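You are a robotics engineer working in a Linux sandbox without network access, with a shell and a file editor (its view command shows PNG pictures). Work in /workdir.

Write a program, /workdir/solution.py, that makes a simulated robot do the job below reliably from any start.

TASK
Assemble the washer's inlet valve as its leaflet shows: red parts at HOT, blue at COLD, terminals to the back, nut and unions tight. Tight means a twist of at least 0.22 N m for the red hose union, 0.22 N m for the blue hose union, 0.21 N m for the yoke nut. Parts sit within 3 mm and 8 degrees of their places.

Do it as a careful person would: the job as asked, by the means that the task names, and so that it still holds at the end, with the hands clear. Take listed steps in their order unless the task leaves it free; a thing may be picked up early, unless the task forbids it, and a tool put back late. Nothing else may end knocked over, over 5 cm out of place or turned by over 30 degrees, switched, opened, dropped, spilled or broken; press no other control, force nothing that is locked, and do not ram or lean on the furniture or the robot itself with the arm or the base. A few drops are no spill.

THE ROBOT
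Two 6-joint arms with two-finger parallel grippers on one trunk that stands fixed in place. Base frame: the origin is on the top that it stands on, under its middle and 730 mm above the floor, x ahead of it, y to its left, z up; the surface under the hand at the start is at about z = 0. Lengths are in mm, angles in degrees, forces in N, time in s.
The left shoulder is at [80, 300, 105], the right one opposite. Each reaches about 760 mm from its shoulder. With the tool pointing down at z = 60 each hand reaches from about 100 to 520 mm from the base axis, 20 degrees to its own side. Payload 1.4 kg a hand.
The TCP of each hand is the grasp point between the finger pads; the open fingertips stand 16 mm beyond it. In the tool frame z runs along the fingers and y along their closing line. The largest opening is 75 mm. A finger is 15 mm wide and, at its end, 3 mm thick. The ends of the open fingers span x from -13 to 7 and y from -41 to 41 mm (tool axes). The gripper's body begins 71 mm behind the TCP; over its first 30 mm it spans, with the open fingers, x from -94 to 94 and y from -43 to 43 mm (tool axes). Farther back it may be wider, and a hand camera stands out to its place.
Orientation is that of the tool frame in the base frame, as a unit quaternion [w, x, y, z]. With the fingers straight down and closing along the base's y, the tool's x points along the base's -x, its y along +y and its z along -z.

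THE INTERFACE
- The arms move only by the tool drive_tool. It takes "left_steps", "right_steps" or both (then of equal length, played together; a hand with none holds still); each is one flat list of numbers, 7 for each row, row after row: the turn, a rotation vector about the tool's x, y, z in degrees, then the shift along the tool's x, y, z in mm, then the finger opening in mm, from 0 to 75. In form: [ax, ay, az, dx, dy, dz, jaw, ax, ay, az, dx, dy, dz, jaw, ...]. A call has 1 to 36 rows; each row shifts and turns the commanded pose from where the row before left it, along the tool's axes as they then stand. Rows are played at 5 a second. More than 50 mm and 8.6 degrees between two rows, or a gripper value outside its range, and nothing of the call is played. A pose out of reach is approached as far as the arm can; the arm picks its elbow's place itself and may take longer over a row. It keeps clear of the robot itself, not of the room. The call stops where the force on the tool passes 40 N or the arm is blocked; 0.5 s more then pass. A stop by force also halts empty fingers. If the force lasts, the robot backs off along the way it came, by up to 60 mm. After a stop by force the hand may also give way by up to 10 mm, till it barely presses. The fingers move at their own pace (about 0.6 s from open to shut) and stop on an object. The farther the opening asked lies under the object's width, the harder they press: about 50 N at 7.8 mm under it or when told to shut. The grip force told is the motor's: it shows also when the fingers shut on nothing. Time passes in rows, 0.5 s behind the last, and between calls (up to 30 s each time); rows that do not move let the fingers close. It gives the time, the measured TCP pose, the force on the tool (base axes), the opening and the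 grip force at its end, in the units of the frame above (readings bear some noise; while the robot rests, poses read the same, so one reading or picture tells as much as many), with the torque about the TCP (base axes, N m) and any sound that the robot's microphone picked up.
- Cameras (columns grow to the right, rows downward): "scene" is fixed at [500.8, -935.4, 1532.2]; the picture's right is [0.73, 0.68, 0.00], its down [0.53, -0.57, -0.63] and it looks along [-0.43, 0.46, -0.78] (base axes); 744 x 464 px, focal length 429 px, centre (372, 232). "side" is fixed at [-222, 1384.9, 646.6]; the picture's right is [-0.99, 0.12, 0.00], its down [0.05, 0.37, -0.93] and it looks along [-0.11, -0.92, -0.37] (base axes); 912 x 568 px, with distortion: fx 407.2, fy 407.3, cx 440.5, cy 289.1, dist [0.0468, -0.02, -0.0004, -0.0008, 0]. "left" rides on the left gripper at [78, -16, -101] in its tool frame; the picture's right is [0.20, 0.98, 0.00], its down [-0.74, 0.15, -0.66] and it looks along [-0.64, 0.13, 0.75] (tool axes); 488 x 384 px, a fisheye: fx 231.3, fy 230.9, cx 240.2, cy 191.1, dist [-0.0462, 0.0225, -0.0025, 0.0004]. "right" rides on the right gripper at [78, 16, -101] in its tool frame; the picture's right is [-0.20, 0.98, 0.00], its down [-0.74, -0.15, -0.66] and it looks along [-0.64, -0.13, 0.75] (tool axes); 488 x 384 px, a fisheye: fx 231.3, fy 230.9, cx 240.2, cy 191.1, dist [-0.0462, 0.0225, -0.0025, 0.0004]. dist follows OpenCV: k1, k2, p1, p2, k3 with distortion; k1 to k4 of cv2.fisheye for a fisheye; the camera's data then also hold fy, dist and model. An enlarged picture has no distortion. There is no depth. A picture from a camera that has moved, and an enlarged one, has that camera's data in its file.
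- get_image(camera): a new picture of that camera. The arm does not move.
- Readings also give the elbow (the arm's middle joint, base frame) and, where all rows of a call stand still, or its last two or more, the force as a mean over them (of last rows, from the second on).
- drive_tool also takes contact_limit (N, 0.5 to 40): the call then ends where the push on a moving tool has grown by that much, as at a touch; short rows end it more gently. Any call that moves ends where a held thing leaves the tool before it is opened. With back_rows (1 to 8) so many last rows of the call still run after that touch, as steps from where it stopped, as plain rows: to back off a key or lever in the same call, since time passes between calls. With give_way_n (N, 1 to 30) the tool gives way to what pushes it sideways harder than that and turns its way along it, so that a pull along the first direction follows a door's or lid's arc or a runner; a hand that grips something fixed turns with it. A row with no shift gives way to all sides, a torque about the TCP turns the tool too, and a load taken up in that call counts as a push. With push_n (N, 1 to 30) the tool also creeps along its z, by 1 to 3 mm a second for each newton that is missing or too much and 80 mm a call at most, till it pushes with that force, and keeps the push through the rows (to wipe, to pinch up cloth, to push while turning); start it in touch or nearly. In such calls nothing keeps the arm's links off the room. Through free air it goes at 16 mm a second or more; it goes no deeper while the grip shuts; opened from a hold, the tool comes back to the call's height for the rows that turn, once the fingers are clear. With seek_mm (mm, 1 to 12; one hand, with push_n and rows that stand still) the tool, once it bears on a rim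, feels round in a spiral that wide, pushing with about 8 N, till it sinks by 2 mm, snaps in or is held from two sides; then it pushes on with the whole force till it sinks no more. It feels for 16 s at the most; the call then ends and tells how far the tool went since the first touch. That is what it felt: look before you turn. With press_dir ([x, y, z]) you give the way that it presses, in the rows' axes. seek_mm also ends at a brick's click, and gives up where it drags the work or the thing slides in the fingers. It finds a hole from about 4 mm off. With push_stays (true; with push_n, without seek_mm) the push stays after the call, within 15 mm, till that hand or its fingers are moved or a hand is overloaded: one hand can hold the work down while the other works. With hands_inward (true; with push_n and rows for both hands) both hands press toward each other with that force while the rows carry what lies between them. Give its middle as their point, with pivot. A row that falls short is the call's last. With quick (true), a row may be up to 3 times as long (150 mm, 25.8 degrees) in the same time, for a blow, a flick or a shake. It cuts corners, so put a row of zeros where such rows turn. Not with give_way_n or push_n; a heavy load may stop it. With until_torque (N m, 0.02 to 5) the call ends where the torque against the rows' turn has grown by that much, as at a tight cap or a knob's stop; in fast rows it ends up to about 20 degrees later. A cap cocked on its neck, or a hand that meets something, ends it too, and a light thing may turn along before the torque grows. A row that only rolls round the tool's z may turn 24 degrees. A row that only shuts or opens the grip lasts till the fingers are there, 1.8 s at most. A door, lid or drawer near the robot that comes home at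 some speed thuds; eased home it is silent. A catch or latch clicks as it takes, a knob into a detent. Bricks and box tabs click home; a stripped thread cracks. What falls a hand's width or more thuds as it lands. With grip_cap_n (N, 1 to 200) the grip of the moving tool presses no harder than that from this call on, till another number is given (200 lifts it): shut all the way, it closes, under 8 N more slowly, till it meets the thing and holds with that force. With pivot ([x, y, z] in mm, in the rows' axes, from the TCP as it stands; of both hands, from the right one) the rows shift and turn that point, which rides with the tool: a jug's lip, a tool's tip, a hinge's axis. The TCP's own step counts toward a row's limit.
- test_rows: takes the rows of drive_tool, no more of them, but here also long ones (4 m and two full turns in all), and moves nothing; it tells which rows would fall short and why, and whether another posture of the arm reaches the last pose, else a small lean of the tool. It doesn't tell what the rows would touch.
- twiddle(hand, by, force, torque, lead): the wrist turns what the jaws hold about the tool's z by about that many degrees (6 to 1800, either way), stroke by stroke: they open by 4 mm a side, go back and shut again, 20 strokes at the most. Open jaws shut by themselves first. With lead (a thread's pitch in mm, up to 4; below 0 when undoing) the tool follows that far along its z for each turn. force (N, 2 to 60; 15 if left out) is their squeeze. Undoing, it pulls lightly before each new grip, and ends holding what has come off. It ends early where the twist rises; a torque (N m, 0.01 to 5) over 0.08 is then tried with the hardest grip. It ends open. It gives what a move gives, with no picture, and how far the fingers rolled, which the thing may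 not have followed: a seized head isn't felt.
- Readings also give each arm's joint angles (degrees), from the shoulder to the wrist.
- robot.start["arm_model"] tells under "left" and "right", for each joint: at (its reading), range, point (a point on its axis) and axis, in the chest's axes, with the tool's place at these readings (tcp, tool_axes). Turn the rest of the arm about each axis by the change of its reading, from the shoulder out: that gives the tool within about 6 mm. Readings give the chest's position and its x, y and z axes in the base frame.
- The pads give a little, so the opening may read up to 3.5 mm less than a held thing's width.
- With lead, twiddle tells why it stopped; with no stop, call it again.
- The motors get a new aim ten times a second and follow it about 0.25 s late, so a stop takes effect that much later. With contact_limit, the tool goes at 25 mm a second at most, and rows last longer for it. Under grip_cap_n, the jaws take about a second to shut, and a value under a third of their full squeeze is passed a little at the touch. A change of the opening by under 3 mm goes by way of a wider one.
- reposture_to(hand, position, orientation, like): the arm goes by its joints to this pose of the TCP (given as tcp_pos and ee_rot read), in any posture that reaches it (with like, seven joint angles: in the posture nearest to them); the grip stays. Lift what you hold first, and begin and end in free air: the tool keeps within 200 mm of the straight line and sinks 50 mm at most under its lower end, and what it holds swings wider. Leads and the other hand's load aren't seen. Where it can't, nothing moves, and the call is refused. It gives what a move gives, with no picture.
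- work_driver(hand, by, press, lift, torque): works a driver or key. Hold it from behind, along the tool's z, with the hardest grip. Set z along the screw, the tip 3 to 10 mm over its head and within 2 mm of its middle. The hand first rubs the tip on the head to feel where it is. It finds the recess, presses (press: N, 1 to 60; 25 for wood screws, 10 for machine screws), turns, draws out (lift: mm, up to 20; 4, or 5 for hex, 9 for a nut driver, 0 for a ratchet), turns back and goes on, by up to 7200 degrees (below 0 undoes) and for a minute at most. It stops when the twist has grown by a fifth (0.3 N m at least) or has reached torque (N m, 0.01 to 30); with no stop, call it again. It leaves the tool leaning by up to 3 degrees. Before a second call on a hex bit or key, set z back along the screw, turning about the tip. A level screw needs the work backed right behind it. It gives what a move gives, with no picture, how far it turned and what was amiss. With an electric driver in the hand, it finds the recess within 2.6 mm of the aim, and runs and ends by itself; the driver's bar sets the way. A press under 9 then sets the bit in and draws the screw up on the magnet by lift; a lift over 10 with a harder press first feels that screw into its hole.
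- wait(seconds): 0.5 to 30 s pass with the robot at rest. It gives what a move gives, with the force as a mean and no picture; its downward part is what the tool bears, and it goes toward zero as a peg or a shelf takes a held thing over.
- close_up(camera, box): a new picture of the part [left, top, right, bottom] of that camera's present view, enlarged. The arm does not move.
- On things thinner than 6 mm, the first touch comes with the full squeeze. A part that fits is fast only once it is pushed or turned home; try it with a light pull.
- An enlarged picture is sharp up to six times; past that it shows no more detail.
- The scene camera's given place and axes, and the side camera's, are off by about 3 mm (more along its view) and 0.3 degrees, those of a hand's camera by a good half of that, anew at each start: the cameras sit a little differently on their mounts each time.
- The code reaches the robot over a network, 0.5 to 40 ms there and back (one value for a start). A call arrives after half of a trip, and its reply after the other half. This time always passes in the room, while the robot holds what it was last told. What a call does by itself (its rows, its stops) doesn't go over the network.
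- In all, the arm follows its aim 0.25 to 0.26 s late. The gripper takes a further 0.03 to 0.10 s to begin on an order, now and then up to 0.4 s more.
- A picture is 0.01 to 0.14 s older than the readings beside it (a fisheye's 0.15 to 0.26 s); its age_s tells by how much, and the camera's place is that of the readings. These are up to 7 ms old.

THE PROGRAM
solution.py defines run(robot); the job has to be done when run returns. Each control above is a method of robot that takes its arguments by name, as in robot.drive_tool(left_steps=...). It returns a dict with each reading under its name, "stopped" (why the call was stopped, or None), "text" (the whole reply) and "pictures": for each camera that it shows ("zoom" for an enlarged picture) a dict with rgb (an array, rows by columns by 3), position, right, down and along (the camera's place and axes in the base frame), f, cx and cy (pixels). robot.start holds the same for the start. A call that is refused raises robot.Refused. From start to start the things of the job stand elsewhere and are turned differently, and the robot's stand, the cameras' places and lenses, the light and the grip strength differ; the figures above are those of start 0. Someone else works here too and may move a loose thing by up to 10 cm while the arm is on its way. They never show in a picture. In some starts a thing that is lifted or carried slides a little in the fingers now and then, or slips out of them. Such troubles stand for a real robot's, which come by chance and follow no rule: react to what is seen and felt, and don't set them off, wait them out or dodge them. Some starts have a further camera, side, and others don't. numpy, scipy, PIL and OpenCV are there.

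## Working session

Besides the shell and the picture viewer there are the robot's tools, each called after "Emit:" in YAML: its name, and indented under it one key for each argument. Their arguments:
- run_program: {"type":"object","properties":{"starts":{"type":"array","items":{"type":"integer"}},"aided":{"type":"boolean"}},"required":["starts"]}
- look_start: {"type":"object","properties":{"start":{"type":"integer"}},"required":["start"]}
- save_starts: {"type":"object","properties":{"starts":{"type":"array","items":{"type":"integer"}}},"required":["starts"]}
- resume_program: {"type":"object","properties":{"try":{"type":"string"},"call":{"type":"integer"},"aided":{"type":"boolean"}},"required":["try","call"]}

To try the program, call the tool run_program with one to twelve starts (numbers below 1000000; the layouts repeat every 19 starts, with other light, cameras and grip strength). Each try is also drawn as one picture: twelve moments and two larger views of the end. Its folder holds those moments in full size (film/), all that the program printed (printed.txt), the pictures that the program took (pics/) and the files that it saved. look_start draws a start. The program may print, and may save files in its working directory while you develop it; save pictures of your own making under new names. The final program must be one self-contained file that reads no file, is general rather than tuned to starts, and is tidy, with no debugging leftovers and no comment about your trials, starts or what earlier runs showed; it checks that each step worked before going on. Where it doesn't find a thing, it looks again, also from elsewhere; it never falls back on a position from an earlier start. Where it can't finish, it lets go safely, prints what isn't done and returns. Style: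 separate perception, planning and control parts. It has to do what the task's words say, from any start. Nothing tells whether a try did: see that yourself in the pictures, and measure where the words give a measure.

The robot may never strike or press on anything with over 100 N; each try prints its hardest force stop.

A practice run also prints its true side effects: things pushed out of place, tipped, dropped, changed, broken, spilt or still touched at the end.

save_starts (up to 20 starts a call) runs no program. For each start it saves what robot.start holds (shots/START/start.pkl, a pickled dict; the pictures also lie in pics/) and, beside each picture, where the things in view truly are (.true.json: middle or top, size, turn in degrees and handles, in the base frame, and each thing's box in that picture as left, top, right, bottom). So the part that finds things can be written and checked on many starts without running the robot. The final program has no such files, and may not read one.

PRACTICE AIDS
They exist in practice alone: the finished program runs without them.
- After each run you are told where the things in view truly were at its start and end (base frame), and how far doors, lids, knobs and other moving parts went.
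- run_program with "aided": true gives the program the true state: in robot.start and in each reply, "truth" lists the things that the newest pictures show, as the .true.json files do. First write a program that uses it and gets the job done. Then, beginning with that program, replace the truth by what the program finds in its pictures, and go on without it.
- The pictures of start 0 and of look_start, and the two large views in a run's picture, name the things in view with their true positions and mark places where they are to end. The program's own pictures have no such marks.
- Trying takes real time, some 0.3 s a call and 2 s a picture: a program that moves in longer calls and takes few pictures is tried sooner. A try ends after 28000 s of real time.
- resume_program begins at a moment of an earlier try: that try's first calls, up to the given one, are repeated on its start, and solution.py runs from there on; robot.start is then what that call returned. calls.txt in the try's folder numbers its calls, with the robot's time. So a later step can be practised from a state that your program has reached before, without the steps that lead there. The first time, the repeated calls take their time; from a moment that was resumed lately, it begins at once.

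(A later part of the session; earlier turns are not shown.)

```bash
cd /workdir; cat src/d_catalogue.py; cat dev/x10.py dev/x6.py dev/tail_log.py
```

```text
# =============================================================================
# Models: the valve on its board, the parts, and the steps of the leaflet
# =============================================================================

# The valve's frame lies in the middle of its top face: x to the back, y towards HOT.
VALVE_TOP, BOARD_TOP, REST_TOP = 48, 12, 20
SOCKET_X, SOCKET_Y, INLET_X, INLET_Y, INLET_TOP, STUD_TOP = 30.0, 40.0, -30.0, 45.0, 22.66, 60.7
HOT, COLD = 1, -1

VALVE = Shape(
    [box((-56, 56), (-77.9, 77.9), (-25.4, 0.1), corner=9.9), box((-74.2, 74.2), (-114.4, 114.4), (-27.45, -26.85)),
     lathe([(6.85, 0), (6.85, 37.6), (2.9, 37.6), (2.9, STUD_TOP)], x=SOCKET_X),
     rod(np.array([56.0, 0, -13]), np.array([79.0, 0, -13]), 7.5)]
    + [lathe([(12.37, 0.87), (12.37, 10.4), (13.19, 11.4), (13.19, 21.55), (12.07, INLET_TOP)], x=INLET_X, y=y)
       for y in (INLET_Y, -INLET_Y)],
    [line for side in (HOT, COLD) for line in (circle(13.73, 0, SOCKET_X, side * SOCKET_Y),
                                               circle(18, 0.87, INLET_X, side * INLET_Y),
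                                               circle(9.65, INLET_TOP, INLET_X, side * INLET_Y))])
BOARD = Shape([box((-205, 125), (-440, 440), (-48, -36))], [rounded(165, 440, 0, -36, x=-40)])
RINGS = [(x, side * y, r, z) for side in (HOT, COLD)
         for x, y, r, z in ((59, 250, 10.5, -28), (-37, 281, 13.5, -28), (-130, 190, 11, -28), (-130, 190, 7, -23))]
RESTS = Shape([box((-159, -121), (y - 3.5, y + 3.5), (-36, -28)) for y in (55, 96)]
              + [lathe([(r - 4, -36), (r, -36), (r, z), (r - 4, z)], x=x, y=y, hollow=True) for x, y, r, z in RINGS],
              [circle(radius, z, x, y) for x, y, r, z in RINGS for radius in (r, r - 4)])
LEAFLET = Shape([Solid([rounded(150 - 0.3 * z, 213, 0, z - 40, 277 + 0.3 * z) for z in range(0, 300, 20)])])

# Where the fingers may take a part: a span along its axis, its width there, the headings of the
# tool and its greatest lean from the axis, the squeeze in N, and whether the part keeps its pose in it.
Hold = namedtuple('Hold', 'low high width headings lean squeeze exact', defaults=((0,), 180, 30, True))


class Kind:
    """A kind of part; its frame lies in the middle of its foot.

    rests: the tilts at which it can lie on a level; period: the spin after which it looks alike.
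    """

    def __init__(self, name, solids, lines, holds, rests, period=15):
        self.name, self.shape, self.rests, self.period = name, Shape(solids, lines), rests, period
        self.height, self.cloud = self.shape.vertices[:, 2].max(), self.shape.cloud(3)
        self.paint = Counter(self.shape.skin[2]).most_common(1)[0][0]
        foot = self.shape.vertices[self.shape.vertices[:, 2] < 0.1]
        self.tipping = arctan(np.abs(foot[:, 1]).max(initial=4), self.cloud[:, 2].mean())
        self.holds, grips = [], []
        for hold in holds:
            yaw, lean = grid(hold.headings, [lean for lean in range(-175, 181, 5) if abs(lean) <= hold.lean])
            slack = (hold.high - hold.low) / 2 - FINGERTIP_HALF_WIDTH * np.abs(sin(lean))
            z = (hold.low + hold.high) / 2 - slack * np.clip(2 * cos(lean), -1, 1)
            tips = rotate(turn('z', yaw), np.c_[3.5 * sin(lean), 0 * z, z])
            grips += list(pose(tips, hand_axes(yaw, lean)) @ pose(-FINGERTIP))
            self.holds += [hold] * len(z)
        self.grips = np.array(grips)

    def respun(self, T, like):
        """The pose that looks just as T does and is spun most like another."""
        spun = heading(upright(inverse(T) @ like)[:3, 0])
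        return T @ spin(spun if self.period <= 15 else spun - wrap(spun, self.period))


def grounded(kind, poses):
    """Poses of a part, each moved to have its lowest point at height 0."""
    return raised(poses, -apply(poses, kind.shape.vertices)[..., 2].min(-1))


DIAPHRAGM = Kind('diaphragm',
                 [lathe([(12.65, 0), (12.9, 0.55), (12.9, 7.9)], 'black'),
                  lathe([(8.24, 7.9), (8.24, 14.85), (7.6, 15.5), (5.27, 15.5), (5.27, 7.9)], 'grey')],
                 [circle(8.24, 7.9), circle(8.24, 14.85), circle(5.27, 15.5), circle(5.27, 7.9)],
                 [Hold(10.3, 16, 16.5, lean=35), Hold(1, 12, 25.8)], (0, 122, 180))
PLUNGER = Kind('plunger', [lathe([(4, 0), (4.96, 0.9), (4.96, 27), (4.02, 28.1)], 'steel')],
               [circle(4.96, 27), circle(4.02, 28.1)], [Hold(14, 27, 10)], (0, 90))
GUIDE = Kind('plunger guide',
             [lathe([(16.48, 0), (16.48, 4), (11.36, 4), (11.36, 35.95), (9.96, 38.3), (4.96, 38.3), (4.96, 44), (4, 45.8)],
                    'yellow')],
             [circle(16.48, 0), circle(8.5, 0), circle(16.48, 4), circle(9.96, 38.3), circle(4, 45.8)],
             [Hold(18, 36, 22.7)], (0, 98))
YOKE = Kind('coil yoke', [box((-12.9, 12.9), (-61.7, 61.7), (3.7, 4), 'steel')],
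            [circle(5.65, 4, 0, 39.9), circle(5.65, 4, 0, -39.9), circle(3.6, 4)],
            [Hold(-3, 4, 26, (90,), 50)], (0,), period=180)
NUT = Kind('yoke nut',
           [lathe([(7, 0), (7.7, 0.8), (7.7, 5.7)], 'yellow'),
            Solid([circle(r, z, lobes=0.75) for r, z in ((13.7, 5.7), (13.7, 15), (12, 16.9))], 'black')],
           [circle(5.55, 16.9, lobes=0.3), circle(3.3, 16.9)], [Hold(6, 16, 25.6, squeeze=45)], (0, 55, 90, 180), period=60)
STRAINER = Kind('strainer',
                [lathe([(6.2, 0), (8.15, 4), (8.15, 30), (7.7, 31)], 'steel')]
                + [lathe([(8.55, z), (8.55, z + 1.25)]) for z in (4, 12.55, 21.1, 29.6)],
                [circle(8.15, z) for z in (5.25, 13.8, 22.35)] + [circle(7.7, 31)], [Hold(20, 30, 17)], (0, 90, 180))
WASHER = Kind('hose washer',
              [lathe([(8.9, 0), (12.3, 0), (12.67, 0.4), (12.67, 3.4), (12.15, 3.95), (8.9, 3.95)], 'orange', hollow=True)],
              [circle(8.9, 3.95), circle(8.9, 0.02)], [Hold(0.6, 3.9, 25, lean=20, squeeze=3)], (0,))
COILS, UNIONS = {}, {}
for _side, _colour in ((HOT, 'red'), (COLD, 'blue')):
    COILS[_side] = Kind(f'{_colour} coil',
                        [Solid([rounded(19 - d, 19 - d, 5.1 - d, z) for d, z in ((0.4, 0), (0, 0.4), (0, 33.55), (0.4, 33.95))],
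                               _colour),
                         box((19, 25.6), (-10.6, 10.6), (8, 23.9), 'black'),
                         *(box((25.6, 34), ys, (15.45, 16.25), 'yellow') for ys in ((-8.5, -2.5), (2.5, 8.5)))],
                        [circle(11.93, 33.95), rounded(18.8, 18.8, 5.1, 33.85)], [Hold(18, 30, 38, (0, 180))], (0, 90), period=360)
    UNIONS[_side] = Kind(f'{_colour} hose union',
                         [lathe([(18, 0), (18.35, 14.6), (17.3, 17.6)], _colour),
                          lathe([(13.95, 17.7), (13.95, 21.7), (5.8, 24.5), (7.25, 28.5), (7.25, 39.8), (6, 44.8)], 'yellow')],
                         [circle(13.95, 17.75), circle(13.95, 21.7), circle(4.45, 44.8), circle(14.2, 0)], [Hold(3, 15, 36)], (0, 113))
KINDS = [DIAPHRAGM, PLUNGER, GUIDE, YOKE, NUT, STRAINER, WASHER, *COILS.values(), *UNIONS.values()]


class Step:
    """One part's place on the valve.

    entry: how far over its seat the part first meets what it goes onto; onto: the step that put that there;
    drop: how far over its seat the fingers have to let go; thread, pitch and twist: of its thread, if any.
    """

    def __init__(self, name, kind, seat, entry, onto=None, drop=0.0, thread=0.0, pitch=0.0, twist=0.0):
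        self.name, self.kind, self.seat, self.entry, self.onto = name, kind, pose(seat), entry, onto
        self.drop, self.thread, self.pitch, self.twist = drop, thread, pitch, twist


def leaflet_steps():
    sockets, inlets = [], []
    for side, label in ((HOT, 'HOT'), (COLD, 'COLD')):
        x, y = SOCKET_X, side * SOCKET_Y
        diaphragm = Step(f'diaphragm at {label}', DIAPHRAGM, (x, y, -7.5), 7.5)
        plunger = Step(f'plunger at {label}', PLUNGER, (x, y, 0.4), 7.6, diaphragm)
        guide = Step(f'plunger guide at {label}', GUIDE, (x, y, 0), 28.4, plunger)
        sockets.append([diaphragm, plunger, guide, Step(f'coil at {label}', COILS[side], (x, y, 4), 41.8, guide)])
        x, y = INLET_X, side * INLET_Y
        strainer = Step(f'strainer at {label}', STRAINER, (x, y, 0.5), 22.2, drop=4)
        washer = Step(f'washer at {label}', WASHER, (x, y, INLET_TOP), 9, strainer, drop=2)
        union = Step(f'hose union at {label}', UNIONS[side], (x, y, 12.7), 18.8, washer, thread=6.5, pitch=2.2, twist=0.22)
        inlets.append([strainer, washer, union])
    return [*(step for pair in zip(*sockets) for step in pair),
            Step('yoke', YOKE, (SOCKET_X, 0, 38.3), STUD_TOP - 38.3),
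            Step('yoke nut', NUT, (SOCKET_X, 0, 42.5), STUD_TOP - 42.5, thread=7, pitch=1.0, twist=0.21),
            *(step for pair in zip(*inlets) for step in pair)]


STEPS = leaflet_steps()


class Thing:
    """A part that has been found. trust: how well its picture fitted; step: the one it was fitted in, if any."""

    def __init__(self, kind, T, trust):
        self.kind, self.pose, self.trust, self.step = kind, T, trust, None

    @property
    def middle(self):
        return apply(self.pose, self.kind.shape.middle)

    def overlaps(self, other):
        points = apply(inverse(self.pose) @ other.pose, other.kind.cloud)
        return norm(self.middle - other.middle) < 13 or self.kind.shape.contains(points).sum() > 3


class Bench:
    """What is known to stand on the table. The board's frame is the valve's as it was first found."""

    def __init__(self, valve):
        self.valve, self.board, self.things = valve, valve, []
        self.ground = Relief(self.fixtures())

    def fixtures(self):
        return [(STAND, np.eye(4)), (VALVE, self.valve), (BOARD, self.board), (RESTS, self.board), (LEAFLET, self.board)]

    def move_valve(self, seen):
        valve = pose([*seen[:2, 3], VALVE_TOP], turn('z', heading(seen[:3, 0])))
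        for thing in self.things:
            if thing.step:
                thing.pose = valve @ inverse(self.valve) @ thing.pose
        self.valve = valve

    def shapes(self, without=None):
        return self.fixtures() + [(thing.kind.shape, thing.pose) for thing in self.things if thing is not without]

    def assembly(self, without=None):
        """The valve with the parts on it, in its own frame."""
        return combined([(VALVE, np.eye(4))] + [(thing.kind.shape, inverse(self.valve) @ thing.pose)
                                                for thing in self.things if thing.step and thing is not without])

    def fitted(self, step):
        return next((thing for thing in self.things if thing.step is step), None)

    def seat(self, step):
        return self.valve @ step.seat

    def height_over_seat(self, part, step):
        return part.pose[2, 3] - self.seat(step)[2, 3]

    def way_in(self, step, height):
        """Where a part belongs at some height over its seat: it follows the lean of what it passes over."""
        seat, base = self.seat(step), self.fitted(step.onto) if step.onto and not step.thread else None
        if base is None:
            return raised(seat, height)
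        foot, top = (apply(base.pose, [[0, 0, 0], [0, 0, base.kind.height]]) - seat[:3, 3]) * [1, 1, 0]
        share = np.clip(height / step.entry, 0, 1)
        return shifted(seat, share * top + (0 if step.drop else 1 - share) * foot + height * UP)

    def next_step(self):
        return next((step for step in STEPS if not self.fitted(step)), None)

    def missing(self, trust=0.0):
        return Counter(step.kind for step in STEPS) - Counter(thing.kind for thing in self.things if thing.trust >= trust)

    def candidates(self, kind):
        """The most trusted loose parts of a kind, no more than are still needed."""
        needed = sum(step.kind is kind and not self.fitted(step) for step in STEPS)
        return sorted((thing for thing in self.things if thing.kind is kind and not thing.step),
                      key=lambda thing: -thing.trust)[:needed]

    def enter(self, found):
        """Adds a part, unless one that was seen better stands in its place."""
        rivals = [thing for thing in self.things if not thing.step and thing.overlaps(found)]
        if all(thing.trust < found.trust for thing in rivals):
            same = next((thing for thing in rivals if thing.kind is found.kind), found)
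            same.pose, same.trust = found.pose, found.trust
            self.things = [thing for thing in self.things if thing not in rivals] + [same]

    def forget(self, things):
        self.things = [thing for thing in self.things if thing not in things]

    def is_seated(self, part, step, slack=0.0):
        """Whether a part is in its place, or no more than slack over it."""
        off = inverse(self.seat(step)) @ part.pose
        spun = abs(wrap(heading(upright(off)[:3, 0]), part.kind.period)) if part.kind.period > 90 else 0
        return norm(off[:2, 3]) < 2.5 and -3 < off[2, 3] < 2.3 + slack and tilt(off) < 9 and spun < 4.5


def trials(hands, step, transfer):
    arm, part, bench = transfer.arm, transfer.arm.load, hands.bench
    gate = 14.5 if step.thread else 8.5
    rng = np.random.default_rng(1)
    def off(h): return difference(part.pose, bench.way_in(step, h))[:2]
    hands.gauge(arm, step)
    for gap in (6, 4, 2.2, 0.8): arm.line(hands.aim(arm, step, step.entry + gap))
    arm.line(hands.aim(arm, step, gate + 5), stride=4, contact_limit=15)
    for trial in range(TODO['n']):
        a = rng.uniform(0, 360); d = 1.3 * np.array([cos(a), sin(a), 0])
        arm.settle(hands.aim(arm, step, gate + 5), 1.5); arm.line(shifted(hands.aim(arm, step, gate + 2), d))
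        arm.line(shifted(hands.aim(arm, step, step.thread - 3), d), stride=3, contact_limit=12)
        arm.press(6); out = []
        for k in range(6):
            h = hands.gauge(arm, step); out.append(f'{h:.1f}{off(h).round(1)}')
            if h < step.thread + 1.5 or k == 5: break
            way = difference(hands.aim(arm, step, h), arm.tool) * [1, 1, 0, 1, 1, 1]
            arm.wriggle(way / max(norm(way[:2]) / 3, norm(way[3:]) / 3, 1), 7, 4)
        print('TRIAL', step.kind.name[-5:], k, *out)
        if step.thread: arm.swivel(bench.seat(step), 25)
        arm.line(raised(arm.tool, 8), stride=3)
        if step.thread: arm.swivel(bench.seat(step), -25)
_insert = Hands.insert
def insert(hands, step, transfer):
    if STEPS.index(step) in (4, 5, 14, 15): trials(hands, step, transfer)
    if STEPS.index(step) > 13: raise RuntimeError('done')
    _insert(hands, step, transfer)
Hands.insert = insert
def true_state(*names):
    V = STATION[0].bench.valve
    print('    TRUE', [(t['name'], t['centre'], t['yaw'], t['tilt'], t['foot_top_z']) for t in SPY[0].truth if t['name'] in names and norm(np.array(t['centre']) - V[:3, 3]) < 100])
def _head(job, step): print('==', step.name, clock()); dump()
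def _foot(job, r, _, step): print('   seated at', difference(job.bench.fitted(step).pose, job.bench.seat(step))); true_state(step.kind.name, 'valve body')
wrap_method(Job, 'install', _foot, _head)
wrap_method(Job, 'plan', lambda job, tr, _, part, *a: print('   plan', tr.arm.name, 'final' if tr.final else 'staging', 'at', part.pose[:3, 3].round(), 'tilt', round(tilt(part.pose)), 'lean', round(180 - tilt(tr.grip)), 'stroke', tr.stroke, tr.arm.readings_for(part.pose @ tr.grip).round(), tr.arm.readings_for(tr.goal @ tr.grip).round()))
wrap_method(Arm, 'press', lambda arm, r, T, f, **k: print('     press', k or '', difference(arm.tool, T)[:3], info(arm)), lambda arm, f, **k: arm.tool)
wrap_method(Hands, 'gauge', lambda h, r, _, arm, step: print('    gauge', round(r, 1), difference(arm.load.pose, h.bench.way_in(step, r))[:2], round(tilt(arm.load.pose), 1)))
wrap_method(Arm, 'wriggle', lambda arm, r, T, *a: print('     wriggle', a[0], difference(arm.tool, T)[:3], info(arm)), lambda arm, *a: arm.tool)
wrap_method(Scout, 'survey', lambda s, *a: print('   survey done; missing', [k.name for k in s.bench.missing().elements()], len(s.bench.things), clock()))
def _probe(hands, r, _, part, step, tr):
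    arm = tr.arm; STACK.append('probe')
    for k in range(TODO.get('probe', 0)):
        arm.swivel(hands.bench.seat(step), -2.5, rest=2, **arm.pushing(8))
        if arm.twist_about(hands.bench.seat(step)) > 1.3: break
    STACK.pop()
wrap_method(Hands, 'screw', _probe)
_run = run
def run(robot):
    if 'steps' in TODO: Bench.next_step = lambda self: next((STEPS[i] for i in TODO['steps'] if not self.fitted(STEPS[i])), None)
    try: _run(Spy(robot))
    except Exception: print(traceback.format_exc())
    print('end', clock()); dump()


# ---- development only ----
import pickle, resource, time, traceback
np.set_printoptions(precision=2, suppress=True, linewidth=170)
LOG, NCALL, CALLS, STACK, T0 = [], [0], [], ['-'], time.time()
say, OUT = print, open('out.txt', 'w')
def print(*a): say(*a, file=OUT, flush=True)
class Spy:
    def __init__(s, robot):
        s.robot, s.start, s.Refused, s.base, s.t = robot, robot.start, robot.Refused, 0, 0
        s.truth = robot.start.get('truth', []); SPY.append(s)
    def __getattr__(s, name):
        def call(**kw):
            NCALL[0] += 1
            s.last = r = getattr(s.robot, name)(**kw)
            if name == 'close_up': ZOOMS[0] += 1
            if 't' in r: s.t = r['t']
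            if 'pictures' in r and r['pictures']: s.truth = r.get('truth', [])
            if r.get('stopped'): print('      [%d] stopped:' % (s.base + NCALL[0]), 'touch' if 'as much as was asked' in r['stopped'] else r['stopped'][:110])
            lines = [l for l in r.get('text', '').split('\n') if not l.startswith(('left_', 'right_', 't:', 'chest')) and 'joints allow' not in l and 'stops so far' not in l and l != r.get('stopped')]
            if lines and name not in ('get_image', 'close_up'): print('      [%d]' % (s.base + NCALL[0]), name, ' | '.join(lines)[:300])
            return r
        return call
SPY, STATION, ZOOMS = [], [], [0]
def info(arm): return f"F {arm.read('contact_force')} M {arm.read('ft_torque')} w {arm.opening} ff {arm.read('finger_force')}"
def wrap_method(cls, name, after=None, before=None, tag=False):
    method = getattr(cls, name)
    def wrapped(self, *a, **k):
        if tag: STACK.append(name)
        try:
            state = before(self, *a, **k) if before else None
            r = method(self, *a, **k)
            if after: after(self, r, state, *a, **k)
            return r
        finally:
            if tag: STACK.pop()
    setattr(cls, name, wrapped)
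def _picture(arm, v, _, *a):
    data = dict(list(arm.robot.last['pictures'].values())[0])
    del data['rgb']
    b = STATION[0].bench; o = STATION[0].other(arm)
    LOG.append(dict(zoom=ZOOMS[0] - 1, tag=STACK[-1], data=data, side=arm.side, q=arm.q, opening=arm.opening, mount=arm.mount, tool=arm.tool, call=NCALL[0], t=arm.robot.t,
                    other=(o.q, o.tool, o.opening), valve=b and b.valve, board=b and b.board, truth=arm.robot.last.get('truth'), args=a, fits=[],
                    things=b and [(t.kind.name, t.pose, t.step and STEPS.index(t.step)) for t in b.things]))
    v.index = len(LOG) - 1
wrap_method(Arm, 'close_up', _picture)
wrap_method(Station, '__init__', lambda s, *a: STATION.append(s))
def _line(arm, r, _, goal, *a, **k):
    if STACK[-1] in ('insert', 'set_down', 'screw') or k.get('contact_limit'): print('     line', STACK[-1], difference(arm.tool, goal), info(arm))
wrap_method(Arm, 'line', _line)
wrap_method(Arm, 'squeeze', lambda arm, *a: print('     shut', info(arm)))
wrap_method(Arm, 'swivel', lambda arm, r, T, axis, deg, **k: print('     swivel', round(deg, 1), '->', round(difference(arm.tool, T)[5], 1), 'twist', round(arm.twist_about(axis), 2), info(arm), arm.load and difference(arm.load.pose, axis)[:3]), lambda arm, *a, **k: arm.tool)
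_best_fit = best_fit
def best_fit(shape, guess, views, *a):
    f = _best_fit(shape, guess, views, *a)
    name = ([k.name for k in KINDS if k.shape is shape] + ['valve'])[0]
    idx = [getattr(v, 'index', -1) for v in views]
    print('    fit', STACK[-1], name, idx, round(f.score, 2), difference(f.pose, guess))
    for v in views:
        if hasattr(v, 'index'): LOG[v.index]['fits'].append((name, f.pose, v.camera, f.score, idx))
    return f
_recognise = recognise
def recognise(view, point, kinds, bench, known, hints=None, leeway=10):
    t = time.time(); f = _recognise(view, point, kinds, bench, known, hints, leeway); r = f and (f.kind, f.pose); e = LOG[view.index]; e['found'] = r and (r[0].name, r[1]); e['kinds'] = [k.name for k in kinds]; e['hints'] = hints and hints.pose
    if r: e['fits'].append((r[0].name, r[1], view.camera, f.trust, [view.index]))
    print('    recognise', view.index, point.round(), r and (r[0].name, r[1][:3, 3].round(1), round(tilt(r[1])), round(float(e['fits'][-1][3]), 2)), f'{time.time() - t:.1f}s')
    return f
def _anch(self, arm, part, width, f=Scout.anchored_view):
    c, V = arm.correction, self.bench.valve; v = f(self, arm, part, width)
    print('    anchor', arm.name, v.index, difference(arm.correction @ inverse(c) @ V, V), 'VALVE MOVED %s' % difference(self.bench.valve, V) if V is not self.bench.valve else '')
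    return v
Scout.anchored_view = _anch
for _n in ('get_bearings', 'survey', 'examine', 'confirm', 'find_again'): wrap_method(Scout, _n, tag=True)
for _n in ('install', 'check_base', 'recover'): wrap_method(Job, _n, tag=True)
for _n in ('pick', 'check_load', 'set_down', 'insert', 'withdraw', 'screw'): wrap_method(Hands, _n, tag=True)
def clock(): return f'call {NCALL[0]} t {SPY[0].t} real {time.time() - T0:.0f} cpu {time.process_time():.0f} pics {len(LOG)} MB {resource.getrusage(0).ru_maxrss // 1000}'
def dump(**more):
    pickle.dump(dict(log=LOG, **more), open('log.pkl', 'wb'))
```

```bash
cd /workdir; n=$(grep -n "== strainer" runs/034_start18/out.txt | head -1 | cut -d: -f1); tail -n +$n runs/034_start18/out.txt | grep -v "anchor\|fit .* valve" | cut -c1-170 | head -190
```

```text
== strainer at HOT call 504 t 582.1 real 1113 cpu 165 pics 264 MB 1680
   plan left final at [521. 101.  12.] tilt 0 lean 20 stroke 0.0 [-22.  45.  60.  57.  -4. -12.] [-45.  36.  66.  59.   1.  -0.]
    recognise 264 [521. 101.  27.] ('strainer', array([518.7, 102.6,  13. ]), 1, 0.62) 0.2s
   plan left final at [519. 103.  13.] tilt 1 lean 20 stroke 0.0 [-22.  45.  60.  57.   2.   3.] [-45.  36.  66.  59.   1.  -0.]
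    recognise 265 [519. 102.  29.] ('strainer', array([520.2, 103.1,  12.7]), 1, 0.54) 0.8s
    fit pick strainer [266] 0.44 [-1.03 -0.89 -0.22  0.38  1.33  1.38]
     line pick [ 0.78 -0.47  1.59 -0.13 -0.27 -0.42] F [ 1.1 -0.5  1.1] M [-0.03 -0.03 -0.03] w 44.9 ff 0.0
     line pick [ 0.52  0.14  0.06  0.02  0.04 -0.19] F [-1.3  1.2  0.7] M [-0.02 -0.01 -0.02] w 44.9 ff 0.0
     shut F [ 5.9 -1.3  1.6] M [-0.06  0.02  0.  ] w 15.5 ff 26.4
    fit check_load strainer [267] 0.55 [ 0.91 -0.13 -0.29  0.16  0.83  0.46]
    fit insert strainer [269, 268] 0.42 [-0.43  0.59  0.99 -0.66 -1.16  0.28]
    gauge 30.1 [-0.83  0.19] 0.5
     line insert [-0.38  0.23  1.93 -0.34 -0.4  -0.02] F [-3.9  4.6 -2.2] M [0.02 0.01 0.02] w 15.5 ff 26.5
     line insert [ 0.24 -0.04  0.37 -0.02  0.09  0.13] F [-0.2 -0.5  1.7] M [0.02 0.02 0.02] w 15.5 ff 26.4
     line insert [-0.2   0.41  2.28  0.04 -0.06  0.02] F [ 2.8 -2.   7.9] M [ 0.05  0.05 -0.01] w 15.3 ff 26.6
    fit insert strainer [271, 270] 0.43 [-0.32 -0.19 -0.14 -0.01  0.7   0.01]
    gauge 7.6 [-0.57 -0.54] 0.5
     line insert [-0.23 -1.2  -3.29  0.27  0.32 -0.09] F [-3.2  2.9 -1.1] M [-0.05  0.02  0.02] w 15.3 ff 26.6
     line insert [-0.11  0.08 -1.24  0.1   0.04  0.18] F [ 4.4 -4.   0.2] M [0.   0.05 0.01] w 15.3 ff 26.2
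    fit insert strainer [273, 272] 0.43 [ 0.14  0.16 -0.15  0.33  0.2   0.03]
    gauge 12.1 [-0.08  0.65] 0.6
     line insert [0.77 0.92 0.26 0.02 0.2  0.09] F [ 5.7 -5.6  1.6] M [0.03 0.04 0.  ] w 15.3 ff 26.6
     line insert [-0.78 -0.31 -0.64 -0.02  0.07 -0.14] F [ 3.4 -3.3  1.4] M [ 0.05  0.04 -0.02] w 15.3 ff 26.6
     line insert [ 0.13  0.28  0.56 -0.02  0.07  0.  ] F [ 0.  -0.1 -1.1] M [0.01 0.04 0.  ] w 15.3 ff 26.8
     line insert [-0.31 -0.47  2.73 -0.06 -0.03  0.01] F [ 3.4 -3.6  6.4] M [-0.01  0.07 -0.02] w 15.3 ff 27.0
    fit insert strainer [275, 274] 0.43 [-0.37 -0.13  0.18 -0.3   0.18  0.  ]
    gauge 7.6 [ 0.17 -0.11] 0.5
     line insert [-0.08  0.09 -2.8  -0.41 -0.15 -0.12] F [-0.7  2.1 -1.6] M [-0.04  0.01  0.01] w 15.3 ff 26.6
     line insert [0.14 0.09 1.97 0.   0.07 0.21] F [-5.2  4.6 -1.7] M [-0.03 -0.02 -0.04] w 15.3 ff 26.7
    fit insert strainer [277, 276] 0.45 [ 0.33  0.51  0.17  0.53 -0.87 -0.01]
    gauge 16.9 [0.5  0.78] 0.9
     line insert [-0.14  0.78 -1.5   0.34 -0.6  -0.04] F [-3.1  4.  -1.3] M [-0.02 -0.01 -0.03] w 15.3 ff 26.2
     line insert [ 0.28  0.07  1.17  0.25 -0.2   0.04] F [-0.2  0.4  0.6] M [-0.01 -0.04  0.01] w 15.3 ff 26.9
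     line insert [ 0.51  0.76  3.39 -0.02  0.07  0.09] F [ 2.6 -2.7  8.9] M [ 0.14 -0.03  0.04] w 15.3 ff 27.0
    fit insert strainer [279, 278] 0.43 [-0.15 -0.35 -0.2  -0.3   0.62  0.01]
    gauge 7.6 [-0.54 -0.63] 0.5
     line insert [ 0.42 -0.6  -4.18 -0.15  0.46  0.  ] F [-4.2  3.6 -0.9] M [-0.03 -0.01 -0.03] w 15.3 ff 26.6
     line insert [-0.22 -1.23 -2.07 -0.23  0.23 -0.13] F [-1.   0.6 -2.1] M [-0.01 -0.02 -0.01] w 15.3 ff 26.2
     line insert [-0.72 -0.26 -0.24 -0.01 -0.11 -0.06] F [ 2.3 -1.6 -2. ] M [-0.02 -0.03  0.03] w 15.3 ff 26.2
    fit insert strainer [281, 280] 0.44 [-0.14  0.15  0.23 -0.16 -0.07  0.11]
    gauge 13.1 [0.09 0.6 ] 0.2
     line insert [-0.23 -0.32  2.35 -0.16 -0.14 -0.12] F [-2.5  3.1 -1.3] M [-0.06  0.01 -0.03] w 15.3 ff 26.3
     line insert [-0.51  0.23  0.24  0.04  0.03  0.05] F [ 0.8 -1.6  1.4] M [0.01 0.04 0.  ] w 15.3 ff 26.5
     line insert [-0.1   0.66 -0.05  0.04  0.03  0.  ] F [ 0.1 -2.   1.4] M [0.02 0.08 0.01] w 15.3 ff 26.4
     line insert [-0.62  0.07  0.84  0.04  0.03 -0.  ] F [ 0.8 -0.5  1.4] M [0.02 0.01 0.01] w 15.3 ff 26.8
     line insert [0.59 0.4  2.37 0.04 0.03 0.  ] F [ 2.  -1.9  8.6] M [-0.01  0.1  -0.01] w 15.3 ff 26.9
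    fit insert strainer [283, 282] 0.44 [-0.11 -0.36 -0.26 -0.13  0.5   0.  ]
    gauge 7.7 [ 0.06 -0.13] 0.5
     line insert [ 0.21 -0.09 -3.58 -0.1   0.31  0.03] F [-3.   3.3 -1. ] M [-0.05  0.01 -0.02] w 15.3 ff 26.1
     line insert [ 0.09 -0.24 -0.17 -0.05  0.16  0.05] F [-3.   3.4 -2. ] M [-0.07  0.01 -0.02] w 15.3 ff 26.6
    fit insert strainer [285, 284] 0.42 [ 0.    0.23  0.26 -0.01 -0.4   0.07]
    gauge 14.0 [0.15 0.48] 0.1
     line insert [-0.36 -0.01 -0.08  0.05 -0.31 -0.12] F [ 1.3 -0.8  0.8] M [ 0.    0.03 -0.03] w 15.3 ff 26.1
     line insert [-0.75  0.31 -0.49  0.2  -0.25  0.01] F [ 0.  -0.3  0.1] M [-0.02  0.04  0.  ] w 15.3 ff 26.3
     line insert [ 0.16  0.21  1.    0.15 -0.09  0.02] F [-2.1  2.8 -0.7] M [-0.02  0.    0.03] w 15.3 ff 26.4
     line insert [0.8  1.07 3.55 0.01 0.24 0.2 ] F [ 1.2 -2.3  6.8] M [0.05 0.05 0.01] w 15.3 ff 26.8
    fit insert strainer [287, 286] 0.45 [-0.1  -0.17 -0.22  0.01  0.51  0.01]
    gauge 7.7 [-0.06 -0.23] 0.6
     line insert [-0.28 -1.07 -4.55 -0.21  0.29 -0.04] F [0.  0.6 0.1] M [ 0.04  0.01 -0.01] w 15.3 ff 26.0
     line insert [-0.4  -0.96  0.45  0.12  0.15 -0.09] F [-1.   1.6 -0.5] M [-0.01  0.02 -0.03] w 15.3 ff 26.2
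strainer at HOT: it does not go in
      [575] stopped: touch
     line set_down [-0.48  0.8   7.21  0.17  0.04  0.04] F [-0.7  0.5  1.5] M [ 0.05 -0.01 -0.02] w 15.3 ff 26.9
     press  [ 0.31  0.1  -0.3 ] F [ 0.5 -0.3  4. ] M [ 0.03  0.05 -0.01] w 15.3 ff 26.8
    recognise 289 [ 268. -112.   22.] ('strainer', array([ 258.3, -116.6,   12.7]), 0, 0.6) 0.1s
   survey done; missing [] 16 call 582 t 660.1 real 1253 cpu 178 pics 290 MB 1680
== strainer at HOT call 582 t 660.1 real 1253 cpu 178 pics 290 MB 1680
   plan right final at [ 258. -117.   13.] tilt 0 lean 5 stroke 0.0 [ 31.   2. 122.  54.  -7.  89.] [ 31.  28.  80.  68.  -7. 106.]
    recognise 290 [ 258. -117.   28.] ('strainer', array([ 259.1, -115.3,   11.5]), 0, 0.59) 0.2s
   plan right final at [ 259. -115.   11.] tilt 0 lean 5 stroke 0.0 [ 31.   2. 122.  54.  -7.  90.] [ 31.  28.  80.  68.  -7. 106.]
    fit pick strainer [291] 0.46 [ 1.03 -1.27 -1.03  0.88  0.6   0.35]
     line pick [-0.5   0.41  0.47 -0.2  -0.14 -0.17] F [ 0.  -0.9  1. ] M [-0.06 -0.01 -0.01] w 44.9 ff 0.0
     shut F [-0.2  0.   0.8] M [ 0.    0.   -0.01] w 15.3 ff 26.1
    fit check_load strainer [292] 0.55 [-0.72  0.48  0.85 -0.02  0.13  0.01]
    fit insert strainer [294, 293] 0.46 [ 0.08  0.84  2.28 -1.74 -0.16 -0.07]
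    gauge 35.5 [1.63 0.37] 1.7
     line insert [ 0.19 -0.8  -0.45 -0.01 -0.08 -0.48] F [3.8 2.4 0.8] M [-0.04 -0.01 -0.01] w 15.3 ff 27.0
     line insert [ 0.53 -0.01  0.64 -0.   -0.08  0.09] F [1.8 0.6 0.8] M [-0.03  0.02 -0.02] w 15.3 ff 26.1
     line insert [-0.92 -0.82 -0.72 -0.1  -0.02  0.08] F [3.9 1.9 0.5] M [-0.04 -0.02 -0.01] w 15.3 ff 26.2
     line insert [-0.4  -0.13  0.85 -0.   -0.09  0.08] F [-2.2 -2.3 -1.3] M [-0.04  0.   -0.01] w 15.3 ff 26.8
     line insert [-0.22  1.01  2.84  0.06 -0.01  0.  ] F [-3.3 -2.7  3.2] M [-0.09 -0.02 -0.03] w 15.3 ff 26.2
    fit insert strainer [296, 295] 0.47 [ 0.14 -1.8  -1.08 -2.18 -0.32 -0.04]
    gauge 6.7 [ 0.19 -0.9 ] 2.1
     line insert [ 0.75 -1.57 -4.51 -0.48 -0.02 -0.52] F [ 3.3  1.3 -1.2] M [-0.05  0.01 -0.01] w 15.3 ff 26.4
     line insert [ 0.7  -0.92 -0.43 -0.23  0.07 -0.17] F [-3.3 -1.4 -2. ] M [-0.04 -0.04 -0.04] w 15.3 ff 26.4
    fit insert strainer [298, 297] 0.38 [-0.08  1.77  0.06  4.09  0.24 -0.2 ]
    gauge 12.2 [0.2  1.04] 3.9
     line insert [-0.59  1.13  2.95  0.73 -0.3   0.78] F [-3.5 -2.3 -0.7] M [ 0.04 -0.03  0.03] w 15.3 ff 26.6
     line insert [-0.25  0.87  0.39  0.17  0.29 -0.21] F [ 1.7 -0.2  1.5] M [-0.01  0.04  0.03] w 15.3 ff 26.0
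     line insert [-0.48  0.64 -1.19 -0.12  0.09  0.1 ] F [ 3.4  1.3 -0.2] M [0.02 0.01 0.04] w 15.3 ff 26.4
     line insert [-0.4   0.14 -0.16 -0.15  0.25 -0.08] F [2.6 1.1 1.1] M [-0.01  0.05 -0.02] w 15.3 ff 26.6
     line insert [-0.61  0.23  1.98  0.15 -0.12  0.07] F [3.4 2.  2.9] M [-0.1   0.04  0.  ] w 15.3 ff 27.0
    fit insert strainer [300, 299] 0.48 [ 0.2  -1.79  0.05 -4.14 -0.52 -0.04]
    gauge 6.5 [ 0.05 -1.42] 4.0
     line insert [ 1.15 -1.27 -3.55 -0.42 -0.11 -0.32] F [ 1.7  2.2 -0.9] M [-0.03 -0.01 -0.06] w 15.3 ff 26.3
     line insert [ 0.7  -0.54 -1.17 -0.24 -0.12  0.08] F [-0.5 -0.4 -2.2] M [-0.02 -0.06 -0.03] w 15.3 ff 26.9
    fit insert strainer [302, 301] 0.39 [-1.23  3.12  1.45  5.14  1.84  0.04]
    gauge 12.9 [-0.85  2.39] 5.2
     line insert [-1.26  1.92  3.12  0.78  0.04  0.43] F [-0.3 -0.7 -0.4] M [ 0.02 -0.02  0.01] w 15.3 ff 26.5
     line insert [-0.76  0.66  0.61  0.28  0.15 -0.24] F [1.7 0.1 1.2] M [-0.02  0.06  0.04] w 15.3 ff 26.1
     line insert [-0.07  0.36  1.47  0.09  0.45  0.01] F [-0.6 -0.3  0.3] M [ 0.02  0.02 -0.01] w 15.3 ff 26.2
     line insert [-0.54 -0.17  1.71  0.31 -0.01  0.14] F [3.7 1.1 9.4] M [-0.18  0.1   0.03] w 15.1 ff 26.9
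    fit insert strainer [304, 303] 0.49 [ 1.03 -3.12 -0.98 -5.2  -1.36 -0.13]
    gauge 6.6 [ 0.47 -2.33] 5.0
     line insert [ 1.05 -1.41 -4.51 -1.31 -0.33 -0.59] F [ 0.5  0.8 -1. ] M [ 0.01  0.04 -0.02] w 15.3 ff 26.3
     line insert [ 0.88 -0.81 -1.84  0.07 -0.11  0.2 ] F [-0.5  0.3 -2.1] M [-0.01 -0.04 -0.07] w 15.3 ff 26.6
     line insert [ 0.35  0.1   1.45  0.08 -0.12  0.29] F [-0.4 -0.4 -1.5] M [-0.01 -0.04 -0.01] w 15.3 ff 26.8
    fit insert strainer [306, 305] 0.33 [-0.15  1.56  0.92  3.09 -0.18  0.1 ]
strainer at HOT: it is not in the hand as it should be
      [635] stopped: touch
     line set_down [-0.68  1.23  6.44  0.17  0.26 -0.14] F [-2.  -1.4  0.2] M [-0.01  0.01  0.  ] w 15.1 ff 26.4
     press  [-0.32 -0.38 -0.58] F [ 0.  -1.4  5.2] M [-0.1  -0.03 -0.02] w 15.1 ff 26.5
    recognise 308 [ 273. -112.   22.] ('strainer', array([ 259.7, -113.5,   13.7]), 0, 0.65) 0.1s
   survey done; missing [] 16 call 642 t 719.3 real 1343 cpu 187 pics 309 MB 1680
== strainer at HOT call 642 t 719.3 real 1343 cpu 187 pics 309 MB 1680
   plan right final at [ 260. -113.   14.] tilt 0 lean 10 stroke 0.0 [ 44.   3. 118.  47.  -2.  -4.] [39. 33. 70. 64. -3. -6.]
    recognise 309 [ 260. -113.   29.] ('strainer', array([ 259. , -114.2,   11.7]), 0, 0.53) 0.4s
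    recognise 310 [261. -71.  22.] None 4.1s
   plan right final at [ 259. -114.   12.] tilt 0 lean 10 stroke 0.0 [ 44.   2. 119.  46.  -2.  -4.] [39. 33. 70. 64. -3. -6.]
    fit pick strainer [311] 0.49 [ 0.89 -0.03 -1.15 -1.71  2.31 -0.1 ]
     line pick [ 1.    0.95 -0.6   0.1  -0.35 -0.03] F [-1.2 -1.9 -0.6] M [ 0.02 -0.02 -0.03] w 44.9 ff 0.0
     line pick [ 0.42  0.69  0.88 -0.19  0.02  0.19] F [-0.9  0.6 -0.2] M [ 0.02 -0.03 -0.03] w 44.9 ff 0.1
     line pick [ 0.93 -0.29  0.35  0.14  0.18 -0.06] F [0.  0.9 1.1] M [-0.01 -0.04 -0.02] w 44.9 ff 0.0
     line pick [-1.09 -0.19 -0.1  -0.18  0.27  0.2 ] F [ 0.4  0.2 -1. ] M [-0.01 -0.03 -0.01] w 44.9 ff 0.0
     line pick [-0.48 -1.48 -0.51 -0.01  0.24 -0.06] F [1.4 2.1 0.5] M [ 0.    0.02 -0.01] w 44.9 ff 0.0
     shut F [ 0.7 -0.4  1.2] M [-0.02  0.02 -0.01] w 15.1 ff 26.6
    fit check_load strainer [312] 0.57 [ 0.13 -0.23  0.26 -0.25  0.33 -0.06]
    fit insert strainer [314, 313] 0.54 [-0.71 -0.71  1.65  0.4  -1.21  0.04]
    gauge 35.2 [-2.68 -0.38] 1.0
     line insert [ 1.01  0.13  1.67  0.06 -0.56 -0.35] F [-1.5 -1.4 -0.7] M [-0.05 -0.02 -0.05] w 15.1 ff 26.4
     line insert [ 0.48 -0.68  0.56  0.02  0.17  0.14] F [-3.2 -2.1 -1.2] M [-0.03 -0.02 -0.05] w 15.1 ff 26.1
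     line insert [-0.93 -1.01 -1.57 -0.23  0.44  0.07] F [1.3 0.9 0.6] M [-0.02  0.01  0.01] w 15.1 ff 27.0
     line insert [-0.19  0.66  0.05 -0.    0.15  0.14] F [-1.9 -1.7 -0.5] M [0.01 0.03 0.03] w 15.1 ff 26.8
     line insert [ 0.05 -0.11  1.18  0.13 -0.16 -0.12] F [4.4 5.3 5.9] M [-0.06  0.09  0.03] w 15.1 ff 26.5
    fit insert strainer [316, 315] 0.53 [ 1.73  0.66 -1.74 -0.44 -0.81 -0.01]
    gauge 3.8 [2.28 0.59] 0.9
    fit install strainer [318, 317] 0.57 [ 0.82  0.13 -0.33  0.35 -1.15  0.22]
   seated at [ 0.82  0.13 -0.33  0.35 -1.15  0.28]
    TRUE [('strainer', [389.0, -35.0, 64.0], -122.0, 0, [48.0, 79.0])]
== washer at HOT call 673 t 755.3 real 1376 cpu 195 pics 319 MB 1680
   plan right final at [289. 104.  20.] tilt 0 lean 15 stroke 0.0 [61. 40. 69. 53. -2. -0.] [39. 27. 78. 57. -3. -6.]
    recognise 319 [289. 104.  22.] ('hose washer', array([290.3, 104.5,  21.7]), 0, 0.86) 0.2s
    recognise 320 [279. 136.  22.] None 8.5s
   plan right final at [290. 105.  22.] tilt 0 lean 15 stroke 0.0 [ 61.  41.  67.  56.  -9. -30.] [39. 27. 78. 57. -3. -6.]
    recognise 321 [290. 105.  24.] ('hose washer', array([289.3, 104.9,  20.6]), 0, 0.79) 0.2s
    fit pick hose washer [322] 0.77 [-1.34 -0.3   1.01 -0.32  0.21 -0.32]
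     line pick [ 0.73  0.09  1.07  0.08 -0.    0.29] F [-2.6 -3.2  0.5] M [-0.01 -0.03 -0.01] w 52.9 ff 0.0
     line pick [0.07 1.09 0.82 0.24 0.01 0.12] F [ 0.3 -0.8  1.6] M [-0.07  0.03  0.02] w 52.9 ff 0.1
     line pick [ 0.04 -0.14 -1.24  0.16  0.11 -0.03] F [0.5 0.3 1.4] M [-0.03  0.    0.  ] w 52.9 ff 0.0
     shut F [ 0.4  0.4 -0.2] M [ 0.01 -0.01  0.01] w 24.1 ff 6.1
    fit check_load hose washer [323] 0.77 [-0.01 -0.49  0.08  0.03 -0.67 -0.13]
    fit check_base strainer [325, 324] 0.5 [-0.11 -0.05 -0.29 -0.14  0.29  0.15]
    fit insert hose washer [327, 326] 0.77 [ 0.19  0.07 -0.17  0.11 -0.37 -0.02]
    gauge 20.7 [-0.6  -2.86] 0.1
     line insert [ 0.08  0.97  1.97  0.08 -0.27 -0.  ] F [-0.3 -1.   0.9] M [-0.02  0.06 -0.01] w 24.1 ff 6.4
     line insert [ 0.13  0.21 -0.12 -0.01 -0.31 -0.12] F [1.1 1.3 1.1] M [0.02 0.04 0.03] w 24.1 ff 6.5
      [699] stopped: touch
     line insert [ 0.64 -0.34  1.77 -0.11  0.28 -0.11] F [0.9 1.3 1.8] M [-0.1   0.02  0.01] w 24.1 ff 6.2
    fit insert hose washer [329, 328] 0.68 [-0.11 -0.02 -0.05  0.05  0.55 -0.02]
    gauge 3.8 [0.12 0.86] 0.7
     line insert [ 0.38  0.9  -1.73  0.14  0.35  0.08] F [-0.8 -0.8 -1.3] M [ 0.03  0.   -0.01] w 24.1 ff 6.2
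    fit insert hose washer [331, 330] 0.8 [ 0.08  0.02  0.05 -0.24 -0.61  0.02]
    gauge 8.7 [0.66 0.51] 0.2
     line insert [ 0.3   0.27 -0.62 -0.18 -0.17 -0.  ] F [-0.6  0.6 -1.3] M [ 0.05 -0.04  0.  ] w 24.1 ff 6.3
     line insert [-1.29 -1.    1.03 -0.26  0.04  0.01] F [-1.8 -1.5 -0.8] M [0.   0.02 0.03] w 24.1 ff 6.1
     line insert [ 0.14 -0.74  1.98 -0.05 -0.12 -0.11] F [0.3 0.6 2.1] M [-0.04 -0.02 -0.04] w 24.1 ff 6.0
     line insert [-0.03 -0.4  -0.42 -0.06 -0.12  0.  ] F [1.5 1.5 2.3] M [-0.03  0.   -0.01] w 24.1 ff 6.4
      [709] stopped: touch
     line insert [ 0.34 -0.03  1.43 -0.02 -0.23 -0.01] F [1.6 2.2 2.3] M [-0.08 -0.01 -0.03] w 24.1 ff 5.6
    fit insert hose washer [333, 332] 0.79 [-0.03 -0.04  0.    0.24  0.4   0.02]
    gauge 3.8 [0.19 0.19] 0.3
     line insert [-0.18  0.8  -2.31  0.26  0.09  0.11] F [-0.9 -1.1 -1.4] M [ 0.04  0.   -0.01] w 24.1 ff 6.6
     line insert [0.61 0.05 2.21 0.16 0.05 0.09] F [-2.5 -2.6 -1.4] M [ 0.02 -0.03 -0.02] w 24.1 ff 5.7
    fit insert hose washer [335, 334] 0.8 [ 0.03  0.06 -0.01 -0.   -0.32  0.03]
    gauge 13.4 [0.38 0.36] 0.2
     line insert [-0.87 -0.08  0.61 -0.    0.19  0.02] F [-0.3  0.1  1.3] M [-0.02  0.04  0.01] w 24.1 ff 6.5
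     line insert [-0.87 -0.15 -1.58 -0.17 -0.01 -0.03] F [-0.3 -1.6 -1. ] M [ 0.    0.01 -0.02] w 24.1 ff 6.5
     line insert [ 0.37  0.13  0.78 -0.02 -0.06  0.  ] F [-2.1 -2.2 -0.5] M [ 0.02  0.   -0.01] w 24.1 ff 6.0
      [719] stopped: touch
     line insert [ 0.07  0.09  1.93 -0.17 -0.   -0.  ] F [0.8 0.7 0.2] M [-0.01  0.04  0.03] w 24.1 ff 6.7
    fit insert hose washer [337, 336] 0.73 [-0.09 -0.02 -0.01 -0.08  0.72  0.  ]
    gauge 3.6 [ 0.12 -0.45] 0.6
     line insert [ 0.07  0.32 -1.85  0.06  0.26 -0.02] F [-0.4 -0.1 -1.4] M [ 0.04 -0.01  0.  ] w 24.1 ff 6.8
    fit insert hose washer [339, 338] 0.75 [ 0.06  0.02  0.06  0.22 -0.74  0.01]
    gauge 8.4 [ 0.83 -0.55] 0.4
     line insert [ 0.02 -0.83  0.19  0.03 -0.38  0.15] F [-0.1  0.2 -1. ] M [ 0.02 -0.03 -0.03] w 24.1 ff 5.7
     line insert [ 0.06 -0.64  1.69  0.22 -0.18 -0.08] F [-2.3 -2.4 -0.7] M [ 0.02 -0.03  0.03] w 24.1 ff 6.0
     line insert [-0.93  0.72  0.95 -0.23 -0.12  0.3 ] F [0.9 0.6 1.1] M [-0.01 -0.02  0.01] w 24.1 ff 6.0
     line insert [-0.25 -0.4  -0.38 -0.26  0.39 -0.37] F [-3.9 -2.8 -1.5] M [-0.03  0.01  0.03] w 24.1 ff 6.4
      [729] stopped: touch
```

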